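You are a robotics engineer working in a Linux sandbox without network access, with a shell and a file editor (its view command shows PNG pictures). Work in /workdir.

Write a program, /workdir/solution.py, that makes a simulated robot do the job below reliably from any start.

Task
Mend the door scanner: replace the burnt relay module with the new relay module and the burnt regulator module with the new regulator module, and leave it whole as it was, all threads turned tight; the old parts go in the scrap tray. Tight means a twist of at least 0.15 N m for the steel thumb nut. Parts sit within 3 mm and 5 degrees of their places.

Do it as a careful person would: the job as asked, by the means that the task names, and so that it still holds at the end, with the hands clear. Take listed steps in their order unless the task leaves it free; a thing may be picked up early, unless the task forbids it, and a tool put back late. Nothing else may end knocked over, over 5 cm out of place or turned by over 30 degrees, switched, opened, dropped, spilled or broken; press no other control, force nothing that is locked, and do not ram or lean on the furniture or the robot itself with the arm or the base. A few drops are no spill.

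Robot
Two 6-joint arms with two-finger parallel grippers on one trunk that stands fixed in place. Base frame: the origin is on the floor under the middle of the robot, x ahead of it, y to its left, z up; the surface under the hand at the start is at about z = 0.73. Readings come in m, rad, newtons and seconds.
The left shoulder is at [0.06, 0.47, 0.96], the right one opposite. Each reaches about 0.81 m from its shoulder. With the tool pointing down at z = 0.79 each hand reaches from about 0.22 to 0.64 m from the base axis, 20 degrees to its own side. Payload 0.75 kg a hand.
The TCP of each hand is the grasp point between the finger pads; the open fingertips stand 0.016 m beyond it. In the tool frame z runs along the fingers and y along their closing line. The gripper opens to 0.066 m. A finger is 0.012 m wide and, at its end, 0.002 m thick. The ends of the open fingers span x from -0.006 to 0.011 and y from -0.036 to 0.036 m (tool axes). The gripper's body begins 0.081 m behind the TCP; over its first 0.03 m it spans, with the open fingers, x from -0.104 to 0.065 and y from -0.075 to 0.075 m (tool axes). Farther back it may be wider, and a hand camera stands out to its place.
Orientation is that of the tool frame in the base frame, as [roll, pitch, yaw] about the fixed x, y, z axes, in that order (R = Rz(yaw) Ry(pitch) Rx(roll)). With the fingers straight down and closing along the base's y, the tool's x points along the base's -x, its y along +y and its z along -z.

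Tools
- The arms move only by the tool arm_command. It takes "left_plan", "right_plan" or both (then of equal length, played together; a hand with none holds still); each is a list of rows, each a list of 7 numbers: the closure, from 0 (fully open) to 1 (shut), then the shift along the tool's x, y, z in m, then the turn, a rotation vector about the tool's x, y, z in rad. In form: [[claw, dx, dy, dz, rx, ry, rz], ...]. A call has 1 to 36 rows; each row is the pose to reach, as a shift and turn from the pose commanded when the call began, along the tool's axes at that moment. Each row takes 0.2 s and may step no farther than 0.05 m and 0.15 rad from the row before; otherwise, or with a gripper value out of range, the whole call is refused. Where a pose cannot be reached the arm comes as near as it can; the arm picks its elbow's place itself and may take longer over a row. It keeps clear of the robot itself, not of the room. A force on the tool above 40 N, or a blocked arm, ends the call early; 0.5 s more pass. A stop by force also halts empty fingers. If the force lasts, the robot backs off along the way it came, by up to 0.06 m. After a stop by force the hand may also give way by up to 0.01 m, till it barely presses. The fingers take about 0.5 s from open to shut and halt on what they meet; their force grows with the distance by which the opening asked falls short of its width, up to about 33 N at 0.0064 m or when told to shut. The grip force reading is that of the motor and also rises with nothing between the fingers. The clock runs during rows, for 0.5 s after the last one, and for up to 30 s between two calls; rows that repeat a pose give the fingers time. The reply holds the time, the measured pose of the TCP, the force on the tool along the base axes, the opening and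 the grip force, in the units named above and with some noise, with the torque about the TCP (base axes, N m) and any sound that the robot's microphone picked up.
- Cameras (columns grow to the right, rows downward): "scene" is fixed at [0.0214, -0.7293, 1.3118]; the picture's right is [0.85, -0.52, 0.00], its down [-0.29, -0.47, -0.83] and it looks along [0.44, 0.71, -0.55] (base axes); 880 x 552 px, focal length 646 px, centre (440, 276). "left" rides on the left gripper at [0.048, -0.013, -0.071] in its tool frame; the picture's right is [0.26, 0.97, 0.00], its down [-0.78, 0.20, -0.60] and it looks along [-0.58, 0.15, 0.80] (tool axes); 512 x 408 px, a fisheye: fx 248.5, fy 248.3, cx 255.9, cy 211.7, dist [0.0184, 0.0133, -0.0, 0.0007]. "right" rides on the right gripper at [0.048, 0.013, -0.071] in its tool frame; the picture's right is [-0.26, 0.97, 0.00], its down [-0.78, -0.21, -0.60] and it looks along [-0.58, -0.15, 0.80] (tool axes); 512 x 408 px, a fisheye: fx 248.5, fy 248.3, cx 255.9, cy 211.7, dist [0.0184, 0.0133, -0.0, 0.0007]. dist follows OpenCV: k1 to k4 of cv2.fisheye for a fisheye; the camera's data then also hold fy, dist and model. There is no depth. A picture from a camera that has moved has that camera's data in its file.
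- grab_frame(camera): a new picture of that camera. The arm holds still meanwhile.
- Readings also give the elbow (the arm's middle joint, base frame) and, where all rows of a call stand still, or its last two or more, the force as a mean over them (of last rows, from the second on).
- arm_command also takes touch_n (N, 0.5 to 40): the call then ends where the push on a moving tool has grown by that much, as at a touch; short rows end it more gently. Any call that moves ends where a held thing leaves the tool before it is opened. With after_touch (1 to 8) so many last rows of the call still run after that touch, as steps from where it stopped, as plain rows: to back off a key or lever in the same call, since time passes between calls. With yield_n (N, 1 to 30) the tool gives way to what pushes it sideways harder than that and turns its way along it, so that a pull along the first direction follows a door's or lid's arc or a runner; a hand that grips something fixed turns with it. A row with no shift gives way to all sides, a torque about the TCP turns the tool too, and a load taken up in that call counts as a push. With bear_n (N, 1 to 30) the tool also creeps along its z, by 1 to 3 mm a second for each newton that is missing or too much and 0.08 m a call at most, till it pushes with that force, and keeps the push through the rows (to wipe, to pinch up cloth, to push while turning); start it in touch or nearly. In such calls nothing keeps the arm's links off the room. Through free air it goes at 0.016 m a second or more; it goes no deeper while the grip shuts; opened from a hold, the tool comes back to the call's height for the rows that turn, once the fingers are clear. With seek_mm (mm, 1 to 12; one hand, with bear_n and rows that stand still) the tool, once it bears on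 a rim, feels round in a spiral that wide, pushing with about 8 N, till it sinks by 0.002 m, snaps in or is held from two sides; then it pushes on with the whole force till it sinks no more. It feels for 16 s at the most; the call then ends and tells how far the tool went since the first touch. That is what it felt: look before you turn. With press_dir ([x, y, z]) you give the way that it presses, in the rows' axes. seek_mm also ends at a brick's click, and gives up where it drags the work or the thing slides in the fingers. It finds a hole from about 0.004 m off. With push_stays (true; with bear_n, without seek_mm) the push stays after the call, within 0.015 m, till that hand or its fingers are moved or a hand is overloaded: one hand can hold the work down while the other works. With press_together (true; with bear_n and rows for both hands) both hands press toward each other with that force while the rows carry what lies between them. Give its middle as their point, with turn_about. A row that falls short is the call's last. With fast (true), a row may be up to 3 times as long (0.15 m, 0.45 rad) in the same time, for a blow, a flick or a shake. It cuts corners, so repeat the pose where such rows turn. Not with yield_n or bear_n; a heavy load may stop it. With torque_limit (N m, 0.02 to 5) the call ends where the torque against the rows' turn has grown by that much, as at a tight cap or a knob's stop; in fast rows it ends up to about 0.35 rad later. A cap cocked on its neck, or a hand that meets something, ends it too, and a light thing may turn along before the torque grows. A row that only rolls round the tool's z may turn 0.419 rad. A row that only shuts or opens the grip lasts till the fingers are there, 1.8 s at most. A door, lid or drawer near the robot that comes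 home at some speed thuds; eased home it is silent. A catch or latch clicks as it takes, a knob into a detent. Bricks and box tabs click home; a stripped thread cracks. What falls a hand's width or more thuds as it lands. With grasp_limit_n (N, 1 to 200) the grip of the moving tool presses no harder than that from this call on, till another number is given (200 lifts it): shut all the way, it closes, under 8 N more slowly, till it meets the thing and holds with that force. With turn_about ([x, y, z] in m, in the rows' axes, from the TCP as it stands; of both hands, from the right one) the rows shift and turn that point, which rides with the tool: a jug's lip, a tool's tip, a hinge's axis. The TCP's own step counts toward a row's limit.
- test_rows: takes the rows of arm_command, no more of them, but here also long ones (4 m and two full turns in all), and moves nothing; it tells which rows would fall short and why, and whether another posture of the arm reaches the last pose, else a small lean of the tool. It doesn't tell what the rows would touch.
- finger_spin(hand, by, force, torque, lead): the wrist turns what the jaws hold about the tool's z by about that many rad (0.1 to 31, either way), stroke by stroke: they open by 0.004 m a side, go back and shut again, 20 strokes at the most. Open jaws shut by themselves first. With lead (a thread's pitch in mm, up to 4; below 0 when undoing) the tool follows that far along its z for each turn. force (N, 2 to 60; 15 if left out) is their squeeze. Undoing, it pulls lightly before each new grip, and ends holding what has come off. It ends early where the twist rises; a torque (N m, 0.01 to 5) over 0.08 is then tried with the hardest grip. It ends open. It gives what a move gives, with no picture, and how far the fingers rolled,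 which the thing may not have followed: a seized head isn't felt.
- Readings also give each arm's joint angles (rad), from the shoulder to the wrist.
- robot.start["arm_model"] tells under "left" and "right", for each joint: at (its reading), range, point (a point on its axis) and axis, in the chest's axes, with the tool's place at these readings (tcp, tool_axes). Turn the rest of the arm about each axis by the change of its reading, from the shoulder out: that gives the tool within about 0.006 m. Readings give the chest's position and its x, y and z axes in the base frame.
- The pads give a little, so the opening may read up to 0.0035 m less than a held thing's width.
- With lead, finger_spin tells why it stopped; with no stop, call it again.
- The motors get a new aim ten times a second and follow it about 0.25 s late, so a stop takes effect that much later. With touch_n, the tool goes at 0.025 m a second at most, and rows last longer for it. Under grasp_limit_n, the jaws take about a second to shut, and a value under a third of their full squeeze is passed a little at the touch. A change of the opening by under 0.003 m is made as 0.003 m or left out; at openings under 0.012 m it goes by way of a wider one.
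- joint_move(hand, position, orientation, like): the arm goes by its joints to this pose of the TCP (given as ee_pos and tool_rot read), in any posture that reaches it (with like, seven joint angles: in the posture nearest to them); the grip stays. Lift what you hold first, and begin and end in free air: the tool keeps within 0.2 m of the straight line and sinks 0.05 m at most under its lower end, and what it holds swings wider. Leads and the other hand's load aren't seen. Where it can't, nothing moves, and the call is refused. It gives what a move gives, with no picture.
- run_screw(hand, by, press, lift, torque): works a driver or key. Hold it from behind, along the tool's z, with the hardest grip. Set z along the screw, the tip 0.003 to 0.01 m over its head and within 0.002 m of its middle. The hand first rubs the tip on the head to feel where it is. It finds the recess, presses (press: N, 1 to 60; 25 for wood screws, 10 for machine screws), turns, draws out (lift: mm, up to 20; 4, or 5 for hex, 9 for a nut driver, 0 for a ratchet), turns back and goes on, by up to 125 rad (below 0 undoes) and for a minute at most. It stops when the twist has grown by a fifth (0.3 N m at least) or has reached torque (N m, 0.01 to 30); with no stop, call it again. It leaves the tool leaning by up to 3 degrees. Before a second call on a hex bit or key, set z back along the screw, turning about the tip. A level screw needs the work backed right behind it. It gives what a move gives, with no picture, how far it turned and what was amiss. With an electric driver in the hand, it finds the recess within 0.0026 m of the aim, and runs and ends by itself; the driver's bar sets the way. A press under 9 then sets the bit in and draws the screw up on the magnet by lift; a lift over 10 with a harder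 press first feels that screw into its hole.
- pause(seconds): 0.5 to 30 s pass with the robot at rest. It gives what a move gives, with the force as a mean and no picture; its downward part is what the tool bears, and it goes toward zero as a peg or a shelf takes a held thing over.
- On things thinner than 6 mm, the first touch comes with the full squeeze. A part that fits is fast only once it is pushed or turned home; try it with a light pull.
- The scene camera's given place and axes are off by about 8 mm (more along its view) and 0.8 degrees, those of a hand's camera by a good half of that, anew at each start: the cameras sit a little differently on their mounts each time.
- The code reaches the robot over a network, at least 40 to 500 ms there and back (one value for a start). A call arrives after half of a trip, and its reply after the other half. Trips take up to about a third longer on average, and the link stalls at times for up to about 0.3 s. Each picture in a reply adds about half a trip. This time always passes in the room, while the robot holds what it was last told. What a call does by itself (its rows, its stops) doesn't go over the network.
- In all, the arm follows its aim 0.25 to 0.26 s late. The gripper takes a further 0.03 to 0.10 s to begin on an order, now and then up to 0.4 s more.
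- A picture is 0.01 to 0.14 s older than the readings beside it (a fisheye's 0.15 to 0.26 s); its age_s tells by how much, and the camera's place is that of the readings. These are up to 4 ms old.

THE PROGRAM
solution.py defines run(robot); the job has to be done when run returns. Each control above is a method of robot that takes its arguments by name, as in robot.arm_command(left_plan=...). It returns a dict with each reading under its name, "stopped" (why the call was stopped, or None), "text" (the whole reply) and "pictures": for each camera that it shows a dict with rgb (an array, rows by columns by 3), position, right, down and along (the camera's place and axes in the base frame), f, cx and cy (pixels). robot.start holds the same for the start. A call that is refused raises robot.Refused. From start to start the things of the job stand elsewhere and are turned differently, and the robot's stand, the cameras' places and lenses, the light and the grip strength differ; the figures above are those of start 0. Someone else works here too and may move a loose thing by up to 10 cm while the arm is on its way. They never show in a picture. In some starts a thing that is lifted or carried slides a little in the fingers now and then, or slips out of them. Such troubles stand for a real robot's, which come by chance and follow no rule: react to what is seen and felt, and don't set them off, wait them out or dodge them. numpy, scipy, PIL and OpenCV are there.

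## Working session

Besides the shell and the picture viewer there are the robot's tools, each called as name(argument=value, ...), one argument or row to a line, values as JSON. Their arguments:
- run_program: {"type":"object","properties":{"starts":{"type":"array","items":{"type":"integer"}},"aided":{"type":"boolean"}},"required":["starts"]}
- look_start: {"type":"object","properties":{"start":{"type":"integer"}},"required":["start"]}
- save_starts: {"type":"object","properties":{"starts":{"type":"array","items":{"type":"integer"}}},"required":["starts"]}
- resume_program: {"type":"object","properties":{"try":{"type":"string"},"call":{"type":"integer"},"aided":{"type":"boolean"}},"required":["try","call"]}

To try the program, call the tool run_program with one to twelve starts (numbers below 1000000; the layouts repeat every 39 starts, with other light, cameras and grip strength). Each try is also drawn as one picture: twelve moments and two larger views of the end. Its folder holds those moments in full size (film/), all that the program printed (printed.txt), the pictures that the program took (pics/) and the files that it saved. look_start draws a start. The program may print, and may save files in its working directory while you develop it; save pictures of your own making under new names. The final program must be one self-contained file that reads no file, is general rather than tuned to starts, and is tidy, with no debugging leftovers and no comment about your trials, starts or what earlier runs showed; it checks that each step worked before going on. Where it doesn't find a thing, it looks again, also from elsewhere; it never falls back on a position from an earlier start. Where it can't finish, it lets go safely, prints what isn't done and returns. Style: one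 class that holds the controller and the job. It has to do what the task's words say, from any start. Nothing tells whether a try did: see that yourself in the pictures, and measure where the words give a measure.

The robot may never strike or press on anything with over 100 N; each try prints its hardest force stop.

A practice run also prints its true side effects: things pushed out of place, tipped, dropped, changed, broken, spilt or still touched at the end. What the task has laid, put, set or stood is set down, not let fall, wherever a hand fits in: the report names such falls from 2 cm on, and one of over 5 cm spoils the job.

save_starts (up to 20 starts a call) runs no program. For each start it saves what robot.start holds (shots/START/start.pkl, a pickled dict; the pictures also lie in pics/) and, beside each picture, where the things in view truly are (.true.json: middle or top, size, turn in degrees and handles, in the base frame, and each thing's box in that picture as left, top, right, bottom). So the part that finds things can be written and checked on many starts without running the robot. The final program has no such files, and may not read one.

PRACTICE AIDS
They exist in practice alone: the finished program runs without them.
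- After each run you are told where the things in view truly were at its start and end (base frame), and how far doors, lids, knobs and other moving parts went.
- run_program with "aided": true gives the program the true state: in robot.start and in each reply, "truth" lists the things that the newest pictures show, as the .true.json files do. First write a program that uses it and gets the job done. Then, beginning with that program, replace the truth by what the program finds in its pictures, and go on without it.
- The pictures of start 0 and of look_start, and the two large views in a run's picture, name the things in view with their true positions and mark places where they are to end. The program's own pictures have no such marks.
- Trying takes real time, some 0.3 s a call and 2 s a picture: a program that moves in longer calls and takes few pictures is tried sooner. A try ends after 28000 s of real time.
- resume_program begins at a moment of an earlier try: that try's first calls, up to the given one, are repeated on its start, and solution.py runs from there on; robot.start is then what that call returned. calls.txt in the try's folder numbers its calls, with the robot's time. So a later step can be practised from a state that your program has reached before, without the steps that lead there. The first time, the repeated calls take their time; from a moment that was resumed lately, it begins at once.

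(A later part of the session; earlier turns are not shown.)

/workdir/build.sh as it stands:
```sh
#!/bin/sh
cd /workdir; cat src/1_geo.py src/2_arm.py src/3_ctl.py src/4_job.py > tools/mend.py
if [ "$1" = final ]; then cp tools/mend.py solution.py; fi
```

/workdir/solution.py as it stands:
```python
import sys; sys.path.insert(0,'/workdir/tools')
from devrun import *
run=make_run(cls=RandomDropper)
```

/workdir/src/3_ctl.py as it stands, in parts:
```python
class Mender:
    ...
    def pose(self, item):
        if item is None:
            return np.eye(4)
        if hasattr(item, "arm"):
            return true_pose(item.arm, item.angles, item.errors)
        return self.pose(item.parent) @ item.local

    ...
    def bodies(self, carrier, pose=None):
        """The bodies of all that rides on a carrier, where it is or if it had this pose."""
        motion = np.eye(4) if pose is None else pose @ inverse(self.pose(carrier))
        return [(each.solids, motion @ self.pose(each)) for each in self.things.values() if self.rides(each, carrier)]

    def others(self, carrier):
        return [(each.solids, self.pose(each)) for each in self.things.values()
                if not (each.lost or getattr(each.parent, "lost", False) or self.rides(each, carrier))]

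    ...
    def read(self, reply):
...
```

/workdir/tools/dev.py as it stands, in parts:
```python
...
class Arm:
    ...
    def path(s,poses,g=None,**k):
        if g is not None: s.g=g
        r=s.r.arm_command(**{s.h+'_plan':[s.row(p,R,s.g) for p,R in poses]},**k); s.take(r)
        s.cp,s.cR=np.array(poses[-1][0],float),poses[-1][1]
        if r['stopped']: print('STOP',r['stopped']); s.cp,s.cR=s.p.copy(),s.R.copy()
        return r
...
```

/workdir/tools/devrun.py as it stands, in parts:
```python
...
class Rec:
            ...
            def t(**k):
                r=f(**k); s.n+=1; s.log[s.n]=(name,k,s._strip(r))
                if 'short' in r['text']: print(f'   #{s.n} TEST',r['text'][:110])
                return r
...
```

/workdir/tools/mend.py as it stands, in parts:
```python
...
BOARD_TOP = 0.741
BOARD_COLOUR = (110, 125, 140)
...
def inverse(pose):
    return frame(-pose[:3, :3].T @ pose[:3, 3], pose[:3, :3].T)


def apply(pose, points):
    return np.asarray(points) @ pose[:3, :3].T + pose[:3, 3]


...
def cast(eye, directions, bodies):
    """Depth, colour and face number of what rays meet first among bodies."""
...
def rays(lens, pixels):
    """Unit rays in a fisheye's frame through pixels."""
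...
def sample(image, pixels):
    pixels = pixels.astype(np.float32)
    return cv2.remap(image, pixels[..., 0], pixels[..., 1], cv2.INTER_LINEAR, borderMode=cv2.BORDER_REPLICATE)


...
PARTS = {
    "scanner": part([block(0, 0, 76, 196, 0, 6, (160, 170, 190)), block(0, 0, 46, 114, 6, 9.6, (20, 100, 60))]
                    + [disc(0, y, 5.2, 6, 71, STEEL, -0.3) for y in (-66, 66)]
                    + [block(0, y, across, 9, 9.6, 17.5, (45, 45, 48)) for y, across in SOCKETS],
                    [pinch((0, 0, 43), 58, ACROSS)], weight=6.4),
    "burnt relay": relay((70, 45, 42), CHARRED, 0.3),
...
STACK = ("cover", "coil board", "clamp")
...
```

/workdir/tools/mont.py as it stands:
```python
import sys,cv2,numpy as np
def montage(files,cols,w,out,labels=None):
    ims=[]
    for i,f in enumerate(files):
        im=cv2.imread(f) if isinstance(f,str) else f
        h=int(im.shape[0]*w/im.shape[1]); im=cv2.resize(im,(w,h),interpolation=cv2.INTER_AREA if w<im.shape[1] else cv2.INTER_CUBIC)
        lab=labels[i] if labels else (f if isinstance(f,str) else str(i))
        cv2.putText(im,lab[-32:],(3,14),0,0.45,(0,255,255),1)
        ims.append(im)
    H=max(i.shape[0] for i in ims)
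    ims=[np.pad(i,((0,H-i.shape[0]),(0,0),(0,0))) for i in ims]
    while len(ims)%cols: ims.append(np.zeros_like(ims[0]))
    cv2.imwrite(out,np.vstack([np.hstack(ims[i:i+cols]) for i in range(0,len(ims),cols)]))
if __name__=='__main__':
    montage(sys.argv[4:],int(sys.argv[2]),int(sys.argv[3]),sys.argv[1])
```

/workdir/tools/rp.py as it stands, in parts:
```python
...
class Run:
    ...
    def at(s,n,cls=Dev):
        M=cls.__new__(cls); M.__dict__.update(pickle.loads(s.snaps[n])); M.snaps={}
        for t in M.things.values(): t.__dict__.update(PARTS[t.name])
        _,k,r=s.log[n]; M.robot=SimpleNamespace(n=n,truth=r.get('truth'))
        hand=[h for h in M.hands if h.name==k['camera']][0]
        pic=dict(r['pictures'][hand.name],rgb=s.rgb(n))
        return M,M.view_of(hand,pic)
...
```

```bash
cd /workdir && ./build.sh final && python -c "import ast;ast.parse(open('solution.py').read())" && wc solution.py && cat tools/rp.py && cat tools/devrun.py && ls runs | tail -30 && du -sh runs && df -h . | tail -1
```

```text
 1617  9879 83131 solution.py
"""offline replay of a picture of a run"""
import sys,glob,pickle,os,re
sys.path.insert(0,'/workdir/tools')
import numpy as np, cv2
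from devrun import *
import mend
from mont import montage
class Run:
    def __init__(s,name):
        s.dir=(glob.glob(f"/workdir/runs/{name}") or glob.glob(f"/workdir/runs/{name}*"))[0]
        s.log=pickle.load(open(s.dir+'/log.pkl','rb')); s.snaps=pickle.load(open(s.dir+'/snaps.pkl','rb'))
        fs=sorted([f for f in glob.glob(s.dir+'/pics/*.png') if 'scene' not in f],key=lambda f:int(os.path.basename(f).split('_')[0]))
        ns=[n for n in sorted(s.log) if s.log[n][0]=='grab_frame' and s.log[n][1]['camera']!='scene']
        s.files=dict(zip(ns,fs[len(fs)-len(ns):]))
    def rgb(s,n): return cv2.imread(s.files[n])[:,:,::-1].copy()
    def at(s,n,cls=Dev):
        M=cls.__new__(cls); M.__dict__.update(pickle.loads(s.snaps[n])); M.snaps={}
        for t in M.things.values(): t.__dict__.update(PARTS[t.name])
        _,k,r=s.log[n]; M.robot=SimpleNamespace(n=n,truth=r.get('truth'))
        hand=[h for h in M.hands if h.name==k['camera']][0]
        pic=dict(r['pictures'][hand.name],rgb=s.rgb(n))
        return M,M.view_of(hand,pic)
def draw(view,bodies,others=[],S=3,crop=True,im=None,pad=20):
    if im is None: im=cv2.resize(view.rgb[:,:,::-1].astype(np.uint8),None,fx=S,fy=S,interpolation=cv2.INTER_CUBIC)
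    e=edges_seen(view,bodies,others,0.012)
    if len(e.points)==0: return im
    px=pixels_of(view,e.points); off,cl=measure(view,e,px,2)
    for p,o,c in zip(px,off,cl):
        cv2.circle(im,tuple(np.round(((p+0.5)*S-0.5)*16).astype(int)),16,(0,255,0) if (c>0.4 and abs(o)<1) else (0,0,255),-1,cv2.LINE_AA,4)
    if crop:
        a=np.maximum(px.min(0)-pad,0)*S; b=(px.max(0)+pad)*S
        im=im[int(a[1]):int(b[1]),int(a[0]):int(b[0])]
    return im
def fitbox(im,w,h):
    s=min(w/im.shape[1],h/im.shape[0]); im=cv2.resize(im,None,fx=s,fy=s,interpolation=cv2.INTER_AREA if s<1 else cv2.INTER_CUBIC)
    o=np.zeros((h,w,3),np.uint8); o[:im.shape[0],:im.shape[1]]=im[:h,:w]; return o
def sheet(ims,cols,w,h,labels=None,out='/workdir/view/m1.png'): montage([fitbox(i,w,h) for i in ims],cols,w,out,labels)
if __name__=='__main__':
    # rp.py run cols n n n:thing ...
    R=Run(sys.argv[1]); cols=int(sys.argv[2]); ims=[]
    for a in sys.argv[3:]:
        n,*t=a.split(':'); n=int(n); n=min(R.files,key=lambda m:abs(m-n))
        if t:
            M,v=R.at(n); th=[x for k,x in M.things.items() if t[0] in k][0]
            if len(t)>1: M.loosen(th,0.001*FLAT); M.see(v,th)
            ims.append(draw(v,M.bodies(th),M.others(th)))
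        else: ims.append(R.rgb(n)[:,:,::-1])
    w=min(768,1536//cols); sheet(ims,cols,w,int(w*0.8),sys.argv[3:])
"""dev wrapper: logs everything, allows resume"""
import numpy as np, pickle, time, traceback, copy, sys
import mend
from mend import *
np.set_printoptions(precision=1,suppress=True,linewidth=200)
class Rec:
    def __init__(s,robot,n0=0):
        s._r=robot; s.start=robot.start; s.Refused=robot.Refused; s.n=n0; s.log={n0:('start',{},s._strip(robot.start))}; s.t=robot.start.get('time_s',0); s.truth=robot.start.get('truth'); s.last=robot.start
    def _strip(s,r):
        d=dict(r); d['pictures']={c:{k:v for k,v in p.items() if k!='rgb'} for c,p in r.get('pictures',{}).items()}; d.pop('text',None); return d
    def __getattr__(s,name):
        f=getattr(s._r,name)
        if name=='test_rows':
            def t(**k):
                r=f(**k); s.n+=1; s.log[s.n]=(name,k,s._strip(r))
                if 'short' in r['text']: print(f'   #{s.n} TEST',r['text'][:110])
                return r
            return t
        def g(**k):
            r=f(**k); s.n+=1; s.log[s.n]=(name,k,s._strip(r)); s.t=r.get('time_s',s.t)
            if name=='grab_frame' and r.get('truth') is not None: s.truth=r['truth']
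            if r.get('heard'): print(f'   #{s.n} HEARD',r['heard'])
            if r.get('stopped'): print(f'   #{s.n} STOPPED',r['stopped'])
            return r
        return g
TRUE={'scanner':'scanner back plate','cover':'scanner cover','new relay':'new relay module','new regulator':'new regulator module','burnt relay':'burnt relay module','burnt regulator':'burnt regulator module','left nut':'steel thumb nut','right nut':'steel thumb nut','scrap tray':'scrap tray','clamp':'clamp','coil board':'coil'}
def P(T): return f"({T[0,3]*1e3:.1f},{T[1,3]*1e3:.1f},{(T[2,3]-BOARD_TOP)*1e3:.1f}|{np.degrees(yaw_of(T)):.1f},t{np.degrees(tilt_of(T)):.0f})"
RES=[]
def _res(*a,f=mend.resemblance):
    r=f(*a); RES.append(r); del RES[:-4]; return r
mend.resemblance=_res
class Dev(Mender):
    depth=0
    def say(s,*a): print(f"#{s.robot.n} "+'  '*s.depth+' '.join(str(x) for x in a))
    def state(s): return pickle.dumps({k:v for k,v in s.__dict__.items() if k not in('robot','snaps','steps_log','depth','last_share','shares')})
    def look(s,hand):
        s.snaps[s.robot.n+1]=s.state()
        return super().look(hand)
    def tr(s,thing):
        if not s.robot.truth: return ''
        c=apply(s.pose(thing),np.mean(bounds([(thing.solids,np.eye(4))]),0))
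        ts=[t for t in s.robot.truth if TRUE[thing.name] in t['name'] and 'centre' in t]
        if not ts: return 'T-'
        t=min(ts,key=lambda t:np.linalg.norm(np.array(t['centre'])-c))
        dy=(np.degrees(yaw_of(s.pose(thing)))-t['yaw']-90+180)%360-180
        return f"err{(c-np.array(t['centre']))*1e3} dyaw {dy:.1f} tilt {t['tilt']}"
    def learn(s,view,item,model,least,guess=None):
        before=s.pose(item); rel=inverse(view.pose)@before
        f=mend.fit; got=[]
        def spy(*a): r=f(*a); got.append(r); return r
        mend.fit=spy
        try: ok=super().learn(view,item,model,least,guess)
        finally: mend.fit=f
        m,sh,_=got[0]; d=difference(m@before,before)
        if s.trials is not None and not hasattr(item,'arm'): s.trials.append(f"{sh or 0:.2f}")
        elif not(ok and hasattr(item,'arm')): s.say(f"see {view.hand.name[0]} {item.name}: {'ok' if ok else 'NO'} {sh if sh is None else round(sh,2)} d{d[:3]*1e3}{np.degrees(d[3:])} {P(s.pose(item))}", s.tr(item) if not hasattr(item,'arm') else '')
        return ok
    def match(s,view,thing,pose,spread):
        r=super().match(view,thing,pose,spread)
        if not s.quiet: s.say(f"match {thing.name} {r[0]:.2f} {P(r[1])}",s.tr(thing))
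        return r
    quiet=False
    def guesses(s,view,thing,*a):
        s.quiet=True; t=time.process_time()
        try: r=super().guesses(view,thing,*a)
        finally: s.quiet=False
        s.say(f"guesses {thing.name} {time.process_time()-t:.1f}s",*[f"{a:.2f}{P(b)}" for a,b in r[:4]]); return r
    def inspect(s,thing,pose):
        s.say('inspect',thing.name,P(pose)); s.depth+=1; s.trials=[]
        try: r=super().inspect(thing,pose)
        finally: s.depth-=1; s.trials=None
        s.say('inspected',thing.name,r,P(s.pose(thing)),getattr(thing.parent,'name',None),s.tr(thing)); return r
    trials=None
    def misfit(s,thing,pose):
        r=super().misfit(thing,pose)
        if s.trials and not s.quiet:
            s.say('trial',*s.trials[-2:],*[f"r{x:.2f}" for x in RES[-2:]],f"misfit {r*1e3:.1f}",P(pose))
        return r
    def plan(s,thing,goals,hands,grasps):
        t=time.process_time(); r=super().plan(thing,goals,hands,grasps)
        s.say(f"plan {thing.name} {len(goals)} goals {time.process_time()-t:.1f}s",r and f"{r.hand.name} w{r.width*1e3:.0f} o{r.opening*1e3:.0f} grasp{r.grasp[:3,3]*1e3} at{P(s.pose(thing)@r.grasp)} goal{P(r.goal)} hand{P(r.goal@r.grasp)}"); return r
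    def settle(s,hand,goal,near=0.0007,point=np.zeros(3)):
        n=s.robot.n; super().settle(hand,goal,near,point); d=difference(goal@frame(point),s.pose(hand)@frame(point))
        s.say(f"settle {hand.name[0]} {s.robot.n-n} calls miss{d[:3]*1e3}{np.degrees(d[3:])}")
    def grip(s,hand,opening,*a,**k):
        super().grip(hand,opening,*a,**k); s.say(f"grip {hand.name[0]} {opening*1e3:.0f} {a} -> {hand.width*1e3:.1f}")
    def attempt(s,step,*a):
        s.steps_log.append((s.robot.n,step.__name__,s.state()))
        s.say(f"===== STEP {len(s.steps_log)-1} {step.__name__} {[getattr(x,'name',x) for x in a]} t={s.robot.t:.0f}")
        return super().attempt(step,*a)
def traced(name):
    def f(s,*a,**k):
        s.say(name,*[round(x,3) if isinstance(x,float) else np.round(x*1e3) if isinstance(x,np.ndarray) and x.ndim==1 else P(x) if isinstance(x,np.ndarray) and x.shape==(4,4) else getattr(x,'name','' if isinstance(x,SimpleNamespace) else x) for x in a],k or '')
        s.depth+=1
        try: return getattr(Mender,name)(s,*a,**k)
        finally: s.depth-=1
    return f
for n in 'pick set_down slip_on wiggle_in hold_down pull tighten free_hands put_aside look_over release lose'.split():
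    if hasattr(Mender,n): setattr(Dev,n,traced(n))
def make_run(resume=None,step=0,stop=None,cls=Dev):
    def run(robot):
        t0=time.process_time(); out=sys.stdout; sys.stdout=open('trace.txt','w')
        if resume:
            log=pickle.load(open(f'/workdir/runs/{resume}/steps.pkl','rb')); n0,_,st=log[step]
            M=cls.__new__(cls); M.__dict__.update(pickle.loads(st)); M.robot=Rec(robot,n0); M.steps_log=log[:step]
            for t in M.things.values(): t.__dict__.update(PARTS[t.name])
        else:
            M=cls.__new__(cls); M.steps_log=[]; M.snaps={}; M.__init__(Rec(robot))
        M.snaps={}; M.troubles=[]
        def pr(*a): print(*a); M.troubles.append(f'#{M.robot.n} '+' '.join(map(str,a))[:150])
        mend.print=pr
        allsteps=list(Mender.steps(M)); M.steps=lambda: allsteps[step:stop]
        st=M.state; M.state=lambda: pickle.dumps({k:v for k,v in M.__dict__.items() if k not in('robot','snaps','steps_log','depth','steps','state','troubles')})
        try: M.mend()
        except Exception: M.troubles.append(traceback.format_exc()[-700:])
        sys.stdout.flush(); sys.stdout=out; print('SUMMARY',*M.troubles,sep='\n'); print('END calls',M.robot.n,'time',M.robot.t,'cpu',time.process_time()-t0)
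        pickle.dump(M.robot.log,open('log.pkl','wb')); pickle.dump(M.snaps,open('snaps.pkl','wb')); pickle.dump(M.steps_log,open('steps.pkl','wb'))
    return run

class Dropper(Dev):
    """opens the fingers in mid-travel: DROPS = {thing name: [(which carry, share of the way)]}"""
    DROPS={}
    def take(s,hand,thing,grasp,goal):
        super().take(hand,thing,grasp,goal)
        s.carries=getattr(s,'carries',{}); s.carries[thing.name]=s.carries.get(thing.name,0)+1
        if not hasattr(s,'drops'):
            s.drops=s.choose()
            s.say('DROPS',s.drops)
        s.armed=s.drops.pop((thing.name,s.carries[thing.name]),None)
    def choose(s): return dict(s.DROPS)
    def send(s,hand,commands,**o):
        far=np.linalg.norm((commands[-1]-hand.command)[:2,3])
        if getattr(s,'armed',None) is not None and s.held(hand) and far>0.03:
            k=int(s.armed*(len(commands)-2)); s.armed=None
            rows=s.rows_for(hand,commands[:k+2]); key=hand.name+'_plan'
            for r in rows[key][k:]: r[0]=max(0,1-(hand.width+0.012)/OPEN)
            s.say('INJECT drop',s.held(hand).name,'at',P(s.pose(s.held(hand))),'row',k,'of',len(commands))
            s.read(s.robot.arm_command(**rows,**o)); hand.command=commands[k+1]; hand.resting=False
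            name=s.held(hand).name; s.armed=None
            s.read(s.robot.arm_command(**s.rows_for(hand,[hand.command]*3)))
            if hand.width<EMPTY: raise RuntimeError(f"the {name} was DROPPED")
            s.say('caught again'); commands=commands[k+1:]
        return super().send(hand,commands,**o)
class RandomDropper(Dropper):
    def choose(s):
        rng=np.random.default_rng(int(abs(s.hands[0].skew).sum()*1e9)%2**31)
        c=[(n,k) for n in('cover','coil board','clamp','left nut','right nut') for k in(1,2)]+[(n,1) for n in('burnt relay','burnt regulator','new relay','new regulator')]
        return {c[i]:round(rng.random(),2) for i in rng.permutation(len(c))[:3]}
032_start18
033_start18
034_start18
035_start0
035_start24
035_start25
035_start28
035_start31
035_start7
036_start28
037_start40
037_start41
037_start42
037_start43
037_start44
037_start45
037_start46
037_start47
037_start48
037_start49
037_start50
037_start51
038_start42
038_start52
038_start53
038_start54
038_start55
038_start56
038_start57
038_start58
5.4G	runs
/dev/vda        252G  7.0G   75G   9% /
```

run_program(
  starts=[100,101,102,103],
)

```text
start 100: the program ran to its end; ended at 1302 s after 848 calls; force stops 0; side effects: none; picture: runs/039_start100/film.png
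truly, at the start (base frame, m): scanner cover middle [0.468, 0.035, 0.774], turned -90.0 degrees; new relay module middle [0.49, 0.224, 0.753], turned 87.0 degrees; new regulator module middle [0.431, 0.297, 0.753], turned -151.0 degrees; steel thumb nut middle [0.469, 0.101, 0.808], turned -90.0 degrees; steel thumb nut middle [0.469, -0.031, 0.808], turned -90.0 degrees; door scrap top [0.379, -0.265, 0.745], turned -90.0 degrees; scrap tray middle [0.379, -0.265, 0.755], turned -90.0 degrees; scanner back plate middle [0.468, 0.035, 0.776], turned -90.0 degrees; grey project board middle [0.456, 0.035, 0.735], turned -90.0 degrees; leaflet middle [0.726, 0.035, 0.863], turned -90.0 degrees
truly, at the end (base frame, m): scanner cover middle [0.469, 0.033, 0.774], turned -90.0 degrees; steel thumb nut middle [0.468, 0.098, 0.808], turned -109.0 degrees; steel thumb nut middle [0.468, -0.034, 0.808], turned -45.0 degrees; burnt relay module middle [0.378, -0.232, 0.757], turned -90.0 degrees; burnt regulator module middle [0.38, -0.297, 0.757], turned -90.0 degrees; door scrap top [0.378, -0.265, 0.745], turned -90.0 degrees; scrap tray middle [0.378, -0.265, 0.755], turned -90.0 degrees; scanner back plate middle [0.468, 0.032, 0.776], turned -90.0 degrees; grey project board middle [0.456, 0.035, 0.735], turned -90.0 degrees
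The scanner is mended.

start 101: the program ran to its end; ended at 1726 s after 873 calls; force stops 0; side effects: none; picture: runs/039_start101/film.png
truly, at the start (base frame, m): scanner cover middle [0.468, -0.065, 0.774], turned -90.0 degrees; new relay module middle [0.554, 0.024, 0.753], turned -155.0 degrees; new regulator module middle [0.439, 0.139, 0.753], turned -171.0 degrees; steel thumb nut middle [0.469, 0.001, 0.808], turned -90.0 degrees; steel thumb nut middle [0.469, -0.131, 0.808], turned -90.0 degrees; door scrap top [0.379, -0.365, 0.745], turned -90.0 degrees; scanner back plate middle [0.468, -0.065, 0.776], turned -90.0 degrees; grey project board middle [0.456, -0.065, 0.735], turned -90.0 degrees; scrap tray middle [0.379, -0.365, 0.755], turned -90.0 degrees; leaflet middle [0.737, -0.065, 0.863], turned -90.0 degrees
truly, at the end (base frame, m): scanner cover middle [0.47, -0.063, 0.774], turned -91.0 degrees; steel thumb nut middle [0.47, 0.003, 0.808], turned -100.0 degrees; steel thumb nut middle [0.468, -0.129, 0.808], turned -34.0 degrees; burnt relay module middle [0.376, -0.331, 0.757], turned -90.0 degrees; burnt regulator module middle [0.379, -0.395, 0.757], turned -90.0 degrees; door scrap top [0.379, -0.365, 0.745], turned -90.0 degrees; scrap tray middle [0.379, -0.365, 0.755], turned -90.0 degrees; scanner back plate middle [0.469, -0.063, 0.776], turned -91.0 degrees; grey project board middle [0.456, -0.065, 0.735], turned -90.0 degrees
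The scanner is mended.

start 102: the program ran to its end; ended at 1636 s after 871 calls; force stops 0; side effects: none; picture: runs/039_start102/film.png
truly, at the start (base frame, m): scanner cover middle [0.418, -0.015, 0.774], turned -90.0 degrees; new relay module middle [0.445, 0.158, 0.753], turned 125.0 degrees; new regulator module middle [0.268, 0.28, 0.753], turned 52.0 degrees; steel thumb nut middle [0.418, 0.051, 0.808], turned -90.0 degrees; steel thumb nut middle [0.418, -0.081, 0.808], turned -90.0 degrees; door scrap top [0.329, -0.315, 0.745], turned -90.0 degrees; scanner back plate middle [0.418, -0.015, 0.776], turned -90.0 degrees; grey project board middle [0.406, -0.015, 0.735], turned -90.0 degrees; scrap tray middle [0.329, -0.315, 0.755], turned -90.0 degrees; leaflet middle [0.681, -0.039, 0.863], turned -89.0 degrees
truly, at the end (base frame, m): scanner cover middle [0.418, -0.014, 0.774], turned -90.0 degrees; steel thumb nut middle [0.419, 0.052, 0.808], turned -116.0 degrees; steel thumb nut middle [0.418, -0.08, 0.808], turned -42.0 degrees; burnt relay module middle [0.329, -0.28, 0.757], turned -90.0 degrees; burnt regulator module middle [0.329, -0.346, 0.757], turned -90.0 degrees; door scrap top [0.329, -0.315, 0.745], turned -90.0 degrees; scrap tray middle [0.329, -0.315, 0.755], turned -90.0 degrees; scanner back plate middle [0.419, -0.014, 0.776], turned -90.0 degrees; grey project board middle [0.406, -0.015, 0.735], turned -90.0 degrees; leaflet middle [0.681, -0.039, 0.863], turned -89.0 degrees
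Trouble: the left nut isn't where it was
The scanner is mended.

start 103: the program ran to its end; ended at 1263 s after 864 calls; force stops 0; side effects: none; picture: runs/039_start103/film.png
truly, at the start (base frame, m): scanner cover middle [0.418, -0.015, 0.774], turned -90.0 degrees; new relay module middle [0.291, 0.178, 0.753], turned 41.0 degrees; new regulator module middle [0.393, 0.276, 0.753], turned 32.0 degrees; steel thumb nut middle [0.418, 0.051, 0.808], turned -90.0 degrees; steel thumb nut middle [0.418, -0.081, 0.808], turned -90.0 degrees; door scrap top [0.329, -0.315, 0.745], turned -90.0 degrees; scanner back plate middle [0.418, -0.015, 0.776], turned -90.0 degrees; grey project board middle [0.406, -0.015, 0.735], turned -90.0 degrees; scrap tray middle [0.329, -0.315, 0.755], turned -90.0 degrees
truly, at the end (base frame, m): scanner cover middle [0.419, -0.013, 0.774], turned -90.0 degrees; steel thumb nut middle [0.421, 0.052, 0.808], turned -129.0 degrees; steel thumb nut middle [0.42, -0.08, 0.808], turned -27.0 degrees; burnt relay module middle [0.331, -0.282, 0.757], turned -90.0 degrees; burnt regulator module middle [0.328, -0.348, 0.757], turned -90.0 degrees; door scrap top [0.329, -0.315, 0.745], turned -90.0 degrees; scrap tray middle [0.329, -0.315, 0.755], turned -90.0 degrees; scanner back plate middle [0.42, -0.014, 0.776], turned -90.0 degrees; grey project board middle [0.406, -0.015, 0.735], turned -90.0 degrees; leaflet middle [0.676, -0.015, 0.863], turned -90.0 degrees
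The scanner is mended.
```

View /workdir/runs/039_start100/film.png

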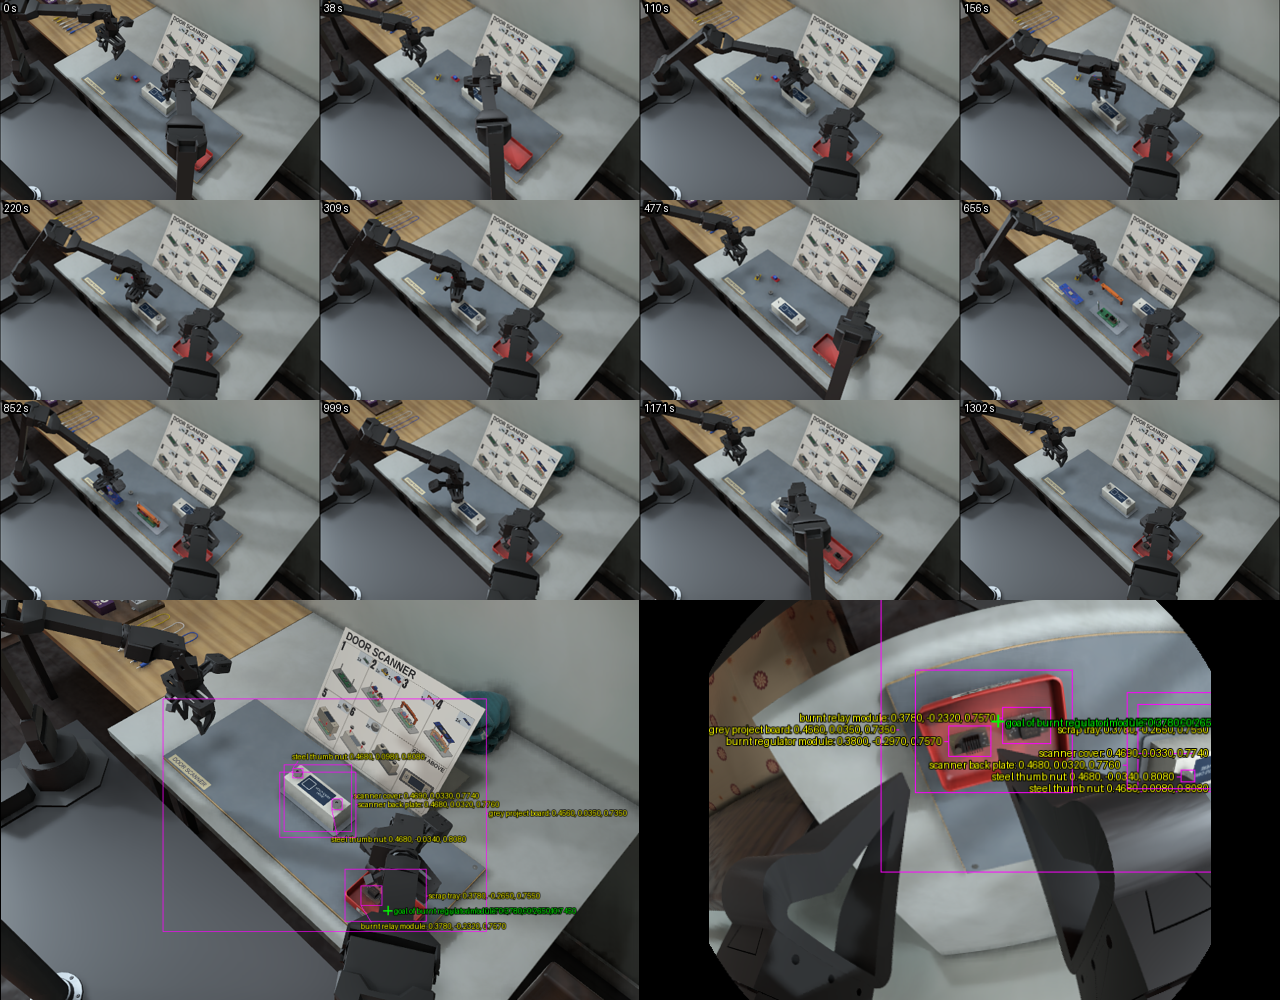

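```bash
cd /workdir && cp solution.py backup/solution_039.py && ls runs/039_start100 runs/039_start100/film && python tools/rp.py 038_start57 3 494 522 524 526 && cp view/m1.png view/a.png && python tools/rp.py 038_start42 2 676 679 && cp view/m1.png view/b.png
```

```text
runs/039_start100:
calls.txt
film
film.png
pics
printed.txt
solution.py

runs/039_start100/film:
00_0s.png
01_38s.png
02_110s.png
03_156s.png
04_220s.png
05_309s.png
06_477s.png
07_655s.png
08_852s.png
09_999s.png
10_1171s.png
11_1302s.png
```

View /workdir/view/a.png

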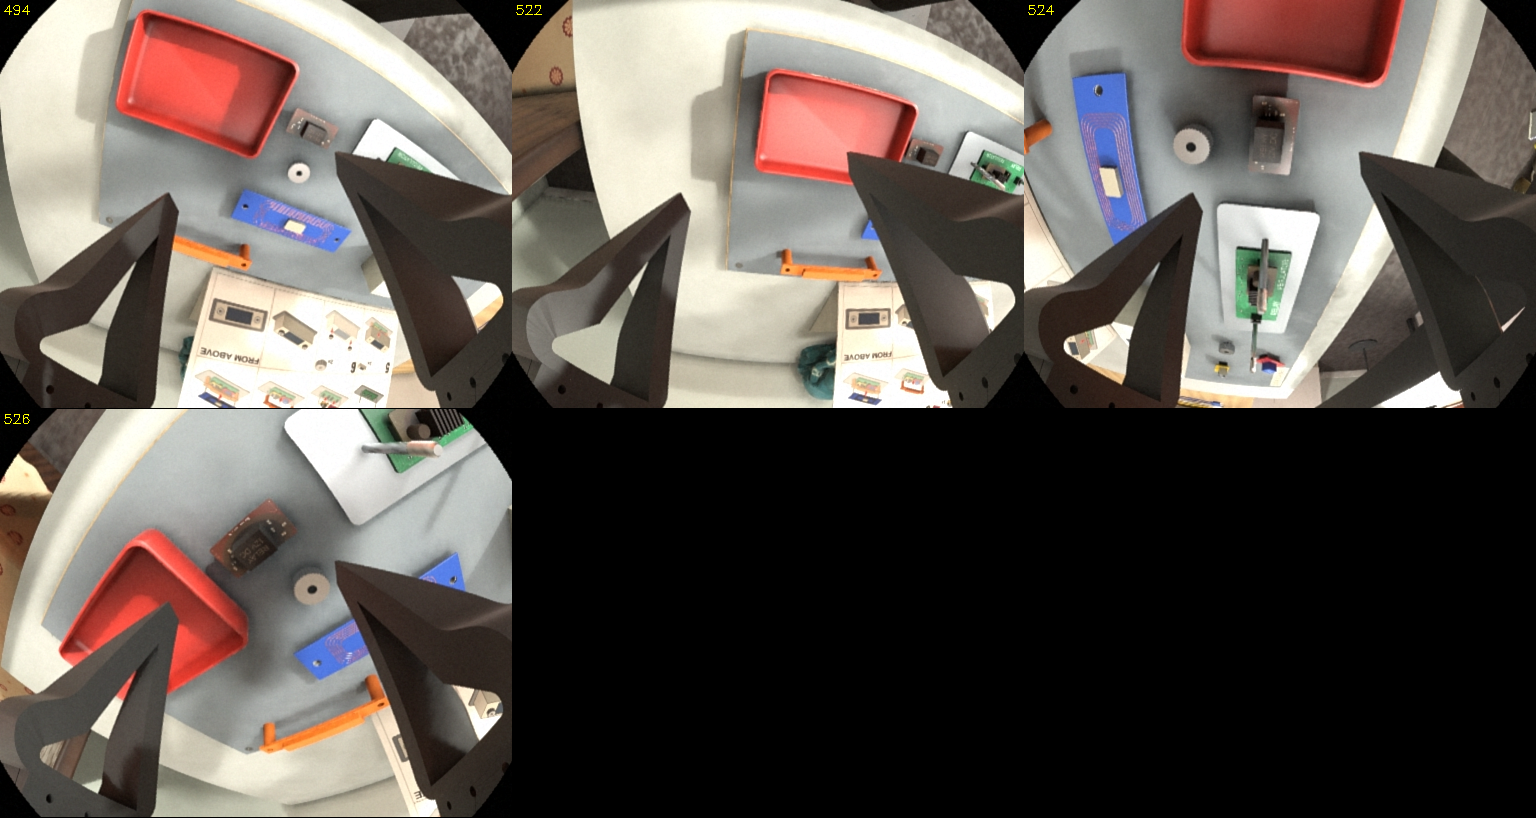

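View /workdir/view/b.png

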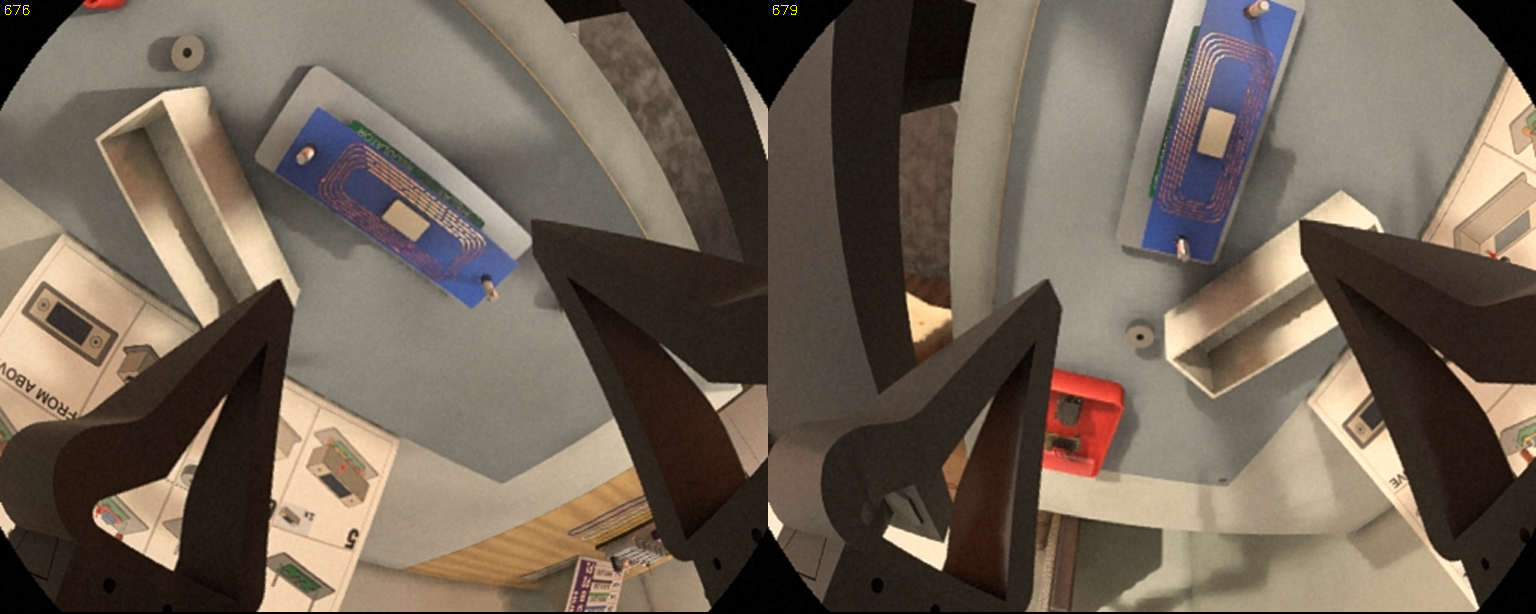

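```bash
cd /workdir && grep -H "slipped out" runs/0{1,2,3}*/trace.txt runs/0{1,2,3}*/printed.txt 2>/dev/null | awk -F: '{print $1, $2, $3}' | sort -u | cut -c1-150 | head -40; ls runs | wc -l; ls runs | cut -d_ -f1 | uniq -c | tr '\n' ' '
```

```text
runs/035_start0/printed.txt #197 Trouble  the left nut has slipped out of the fingers
runs/035_start0/trace.txt Trouble  the left nut has slipped out of the fingers
runs/035_start25/printed.txt #265 Trouble  the cover has slipped out of the fingers
runs/035_start25/trace.txt Trouble  the cover has slipped out of the fingers
runs/035_start28/printed.txt #319 Trouble  the coil board has slipped out of the fingers
runs/035_start28/printed.txt #653 Trouble  the coil board has slipped out of the fingers
runs/035_start28/printed.txt #8081 Trouble  the cover has slipped out of the fingers
runs/035_start28/trace.txt Trouble  the coil board has slipped out of the fingers
runs/035_start28/trace.txt Trouble  the cover has slipped out of the fingers
runs/035_start7/printed.txt #726 Trouble  the coil board has slipped out of the fingers
runs/035_start7/printed.txt #933 Trouble  the left nut has slipped out of the fingers
runs/035_start7/trace.txt Trouble  the coil board has slipped out of the fingers
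runs/035_start7/trace.txt Trouble  the left nut has slipped out of the fingers
runs/036_start28/printed.txt #655 Trouble  the coil board has slipped out of the fingers
runs/036_start28/trace.txt Trouble  the coil board has slipped out of the fingers
runs/037_start41/printed.txt #634 Trouble  the cover has slipped out of the fingers
runs/037_start41/trace.txt Trouble  the cover has slipped out of the fingers
runs/037_start43/printed.txt #818 Trouble  the right nut has slipped out of the fingers
runs/037_start43/trace.txt Trouble  the right nut has slipped out of the fingers
runs/038_start56/printed.txt #239 Trouble  the left nut has slipped out of the fingers
runs/038_start56/trace.txt Trouble  the left nut has slipped out of the fingers
99
      1 002       1 004       1 005       3 006       1 007       1 008       1 009       1 010       1 011       1 012       1 013       1 014       1 015       1 016       1 017       1 018       1 019       1 020       1 021       1 022       1 023       1 024       4 025       2 026       6 027      12 028       7 029       7 030       1 031       3 032       1 033       1 034       6 035       1 036      12 037       8 038       4 039 
```

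```bash
cd /workdir && cat > tools/col.py <<'X'
"""measure colours of a part's solids' top faces relative to the board, over runs"""
import sys,glob,os
sys.path.insert(0,'/workdir/tools')
from rp import *
names=sys.argv[1].split(','); runs=[os.path.basename(d) for p in sys.argv[2:] for d in sorted(glob.glob('/workdir/runs/'+p))]
for name in names:
  allr=[]
  for rn in runs:
    R=Run(rn); got=[]
    for n in sorted(R.files)[::2]:
        if n not in R.snaps: continue
        st=pickle.loads(R.snaps[n]); t=st['things'][name]
        if t.lost or hasattr(t.parent,'arm'): continue
        if t.parent is st['scanner'] and any(st['things'][k].parent is st['scanner'] for k in STACK) and name not in STACK: continue
        M,v=R.at(n); t=M.things[name]
        if M.board is None or np.linalg.norm(v.pose[:3,3]-M.pose(t)[:3,3])>0.3: continue
        px=np.array(list(product(range(4,508,2),range(4,404,2))),float); px=px[sample(v.clear,px[None,:30000])[0].tolist()+sample(v.clear,px[None,30000:])[0].tolist()>[0]*0 or slice(None)] if 0 else px
        ok=v.clear[px[:,1].astype(int),px[:,0].astype(int)]>0; px=px[ok]
        d=rays(v.lens,px)@v.pose[:3,:3].T
        dep,col,face=cast(v.pose[:3,3],d,M.bodies(t)+M.others(t))
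        rgb=v.rgb[px[:,1].astype(int),px[:,0].astype(int)]
        g=v.pose[:3,3]+d*((BOARD_TOP-v.pose[2,3])/d[:,2])[:,None]; gl=apply(inverse(M.board),g)
        b=(face<0)&(d[:,2]<0)&(np.linalg.norm(g[:,:2]-M.pose(t)[:2,3],axis=1)<0.15)&(gl[:,0]>-0.16)&(gl[:,0]<0.13)&(abs(gl[:,1])<0.38)
        if b.sum()<200: continue
        bg=np.median(rgb[b],0); row=[]
        for k in range(3):
            m=face==3*k+2
            row.append(np.median(rgb[m],0)/bg*BOARD_COLOUR if m.sum()>15 else np.full(3,np.nan))
        got.append(row)
    if got:
        m=np.nanmedian(got,0); allr.append(m); print(rn,name,len(got),*[np.round(x) for x in m])
  print('ALL',name,*np.round(np.nanmedian(allr,0)),'model',*PARTS[name]['solids'][:3,7:10])
X
python -W ignore tools/col.py "burnt relay,burnt regulator,new relay,new regulator" '037_start4[0-7]' '038_start57'
```

```text
037_start40 burnt relay 10 [72. 57. 49.] [60. 58. 57.] [nan nan nan]
037_start41 burnt relay 13 [56. 43. 40.] [43. 40. 39.] [nan nan nan]
037_start43 burnt relay 24 [69. 54. 50.] [56. 55. 55.] [nan nan nan]
037_start44 burnt relay 19 [95. 88. 94.] [83. 86. 92.] [nan nan nan]
037_start45 burnt relay 19 [86. 77. 78.] [62. 61. 63.] [nan nan nan]
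037_start46 burnt relay 10 [69. 53. 49.] [57. 55. 55.] [nan nan nan]
037_start47 burnt relay 22 [98. 87. 90.] [81. 66. 69.] [nan nan nan]
038_start57 burnt relay 5 [112. 129. 146.] [109. 123. 137.] [nan nan nan]
ALL burnt relay [79. 67. 64.] [61. 59. 60.] [nan nan nan] model [70. 45. 42.] [45. 42. 42.] [25. 25. 25.]
037_start40 burnt regulator 9 [65. 59. 50.] [33. 30. 31.] [56. 52. 48.]
037_start41 burnt regulator 8 [76. 71. 63.] [30. 30. 30.] [47. 42. 38.]
037_start43 burnt regulator 22 [63. 61. 54.] [31. 28. 27.] [58. 55. 52.]
037_start44 burnt regulator 18 [64. 57. 49.] [27. 25. 26.] [65. 60. 56.]
037_start45 burnt regulator 17 [83. 73. 69.] [39. 38. 41.] [55. 48. 45.]
037_start46 burnt regulator 11 [60. 55. 48.] [32. 33. 36.] [67. 64. 64.]
037_start47 burnt regulator 19 [79. 76. 72.] [39. 38. 39.] [65. 63. 62.]
038_start57 burnt regulator 79 [58. 58. 57.] [33. 34. 35.] [48. 45. 42.]
ALL burnt regulator [65. 60. 55.] [32. 32. 33.] [57. 53. 50.] model [70. 60. 42.] [45. 42. 42.] [45. 42. 42.]
037_start40 new relay 28 [147.  66.  73.] [ 66.  95. 199.] [nan nan nan]
037_start41 new relay 36 [172.  88.  96.] [ 97. 129. 228.] [nan nan nan]
037_start42 new relay 1 [148.  52.  65.] [ 53.  85. 192.] [nan nan nan]
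037_start43 new relay 31 [163.  69.  78.] [ 76. 113. 216.] [nan nan nan]
037_start44 new relay 28 [164.  67.  79.] [ 72. 102. 213.] [nan nan nan]
037_start45 new relay 23 [143.  58.  67.] [ 59.  91. 195.] [nan nan nan]
037_start46 new relay 25 [152.  60.  70.] [ 59.  91. 181.] [nan nan nan]
037_start47 new relay 27 [162.  91. 103.] [ 78. 106. 197.] [nan nan nan]
038_start57 new relay 70 [143.  85. 100.] [ 95. 120. 207.] [nan nan nan]
ALL new relay [152.  67.  78.] [ 72. 102. 199.] [nan nan nan] model [170.  30.  35.] [ 45.  75. 190.] [25. 25. 25.]
037_start40 new regulator 23 [169. 151.  50.] [109. 117. 127.] [ 62.  72. 122.]
037_start41 new regulator 35 [160. 150.  76.] [134. 143. 157.] [ 71.  78. 130.]
037_start43 new regulator 11 [158. 143.  58.] [131. 144. 159.] [ 55.  65. 123.]
037_start44 new regulator 20 [140. 126.  53.] [111. 124. 138.] [ 59.  67. 117.]
037_start45 new regulator 19 [174. 160.  97.] [140. 148. 160.] [ 55.  61. 107.]
037_start46 new regulator 27 [148. 133.  66.] [118. 128. 132.] [ 64.  72. 118.]
037_start47 new regulator 9 [149. 139.  65.] [133. 143. 145.] [ 73.  80. 134.]
038_start57 new regulator 42 [150. 144.  83.] [128. 139. 149.] [ 71.  79. 130.]
ALL new regulator [154. 143.  65.] [130. 141. 147.] [ 63.  72. 123.] model [200. 165.  40.] [150. 150. 155.] [ 70.  70. 130.]
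```

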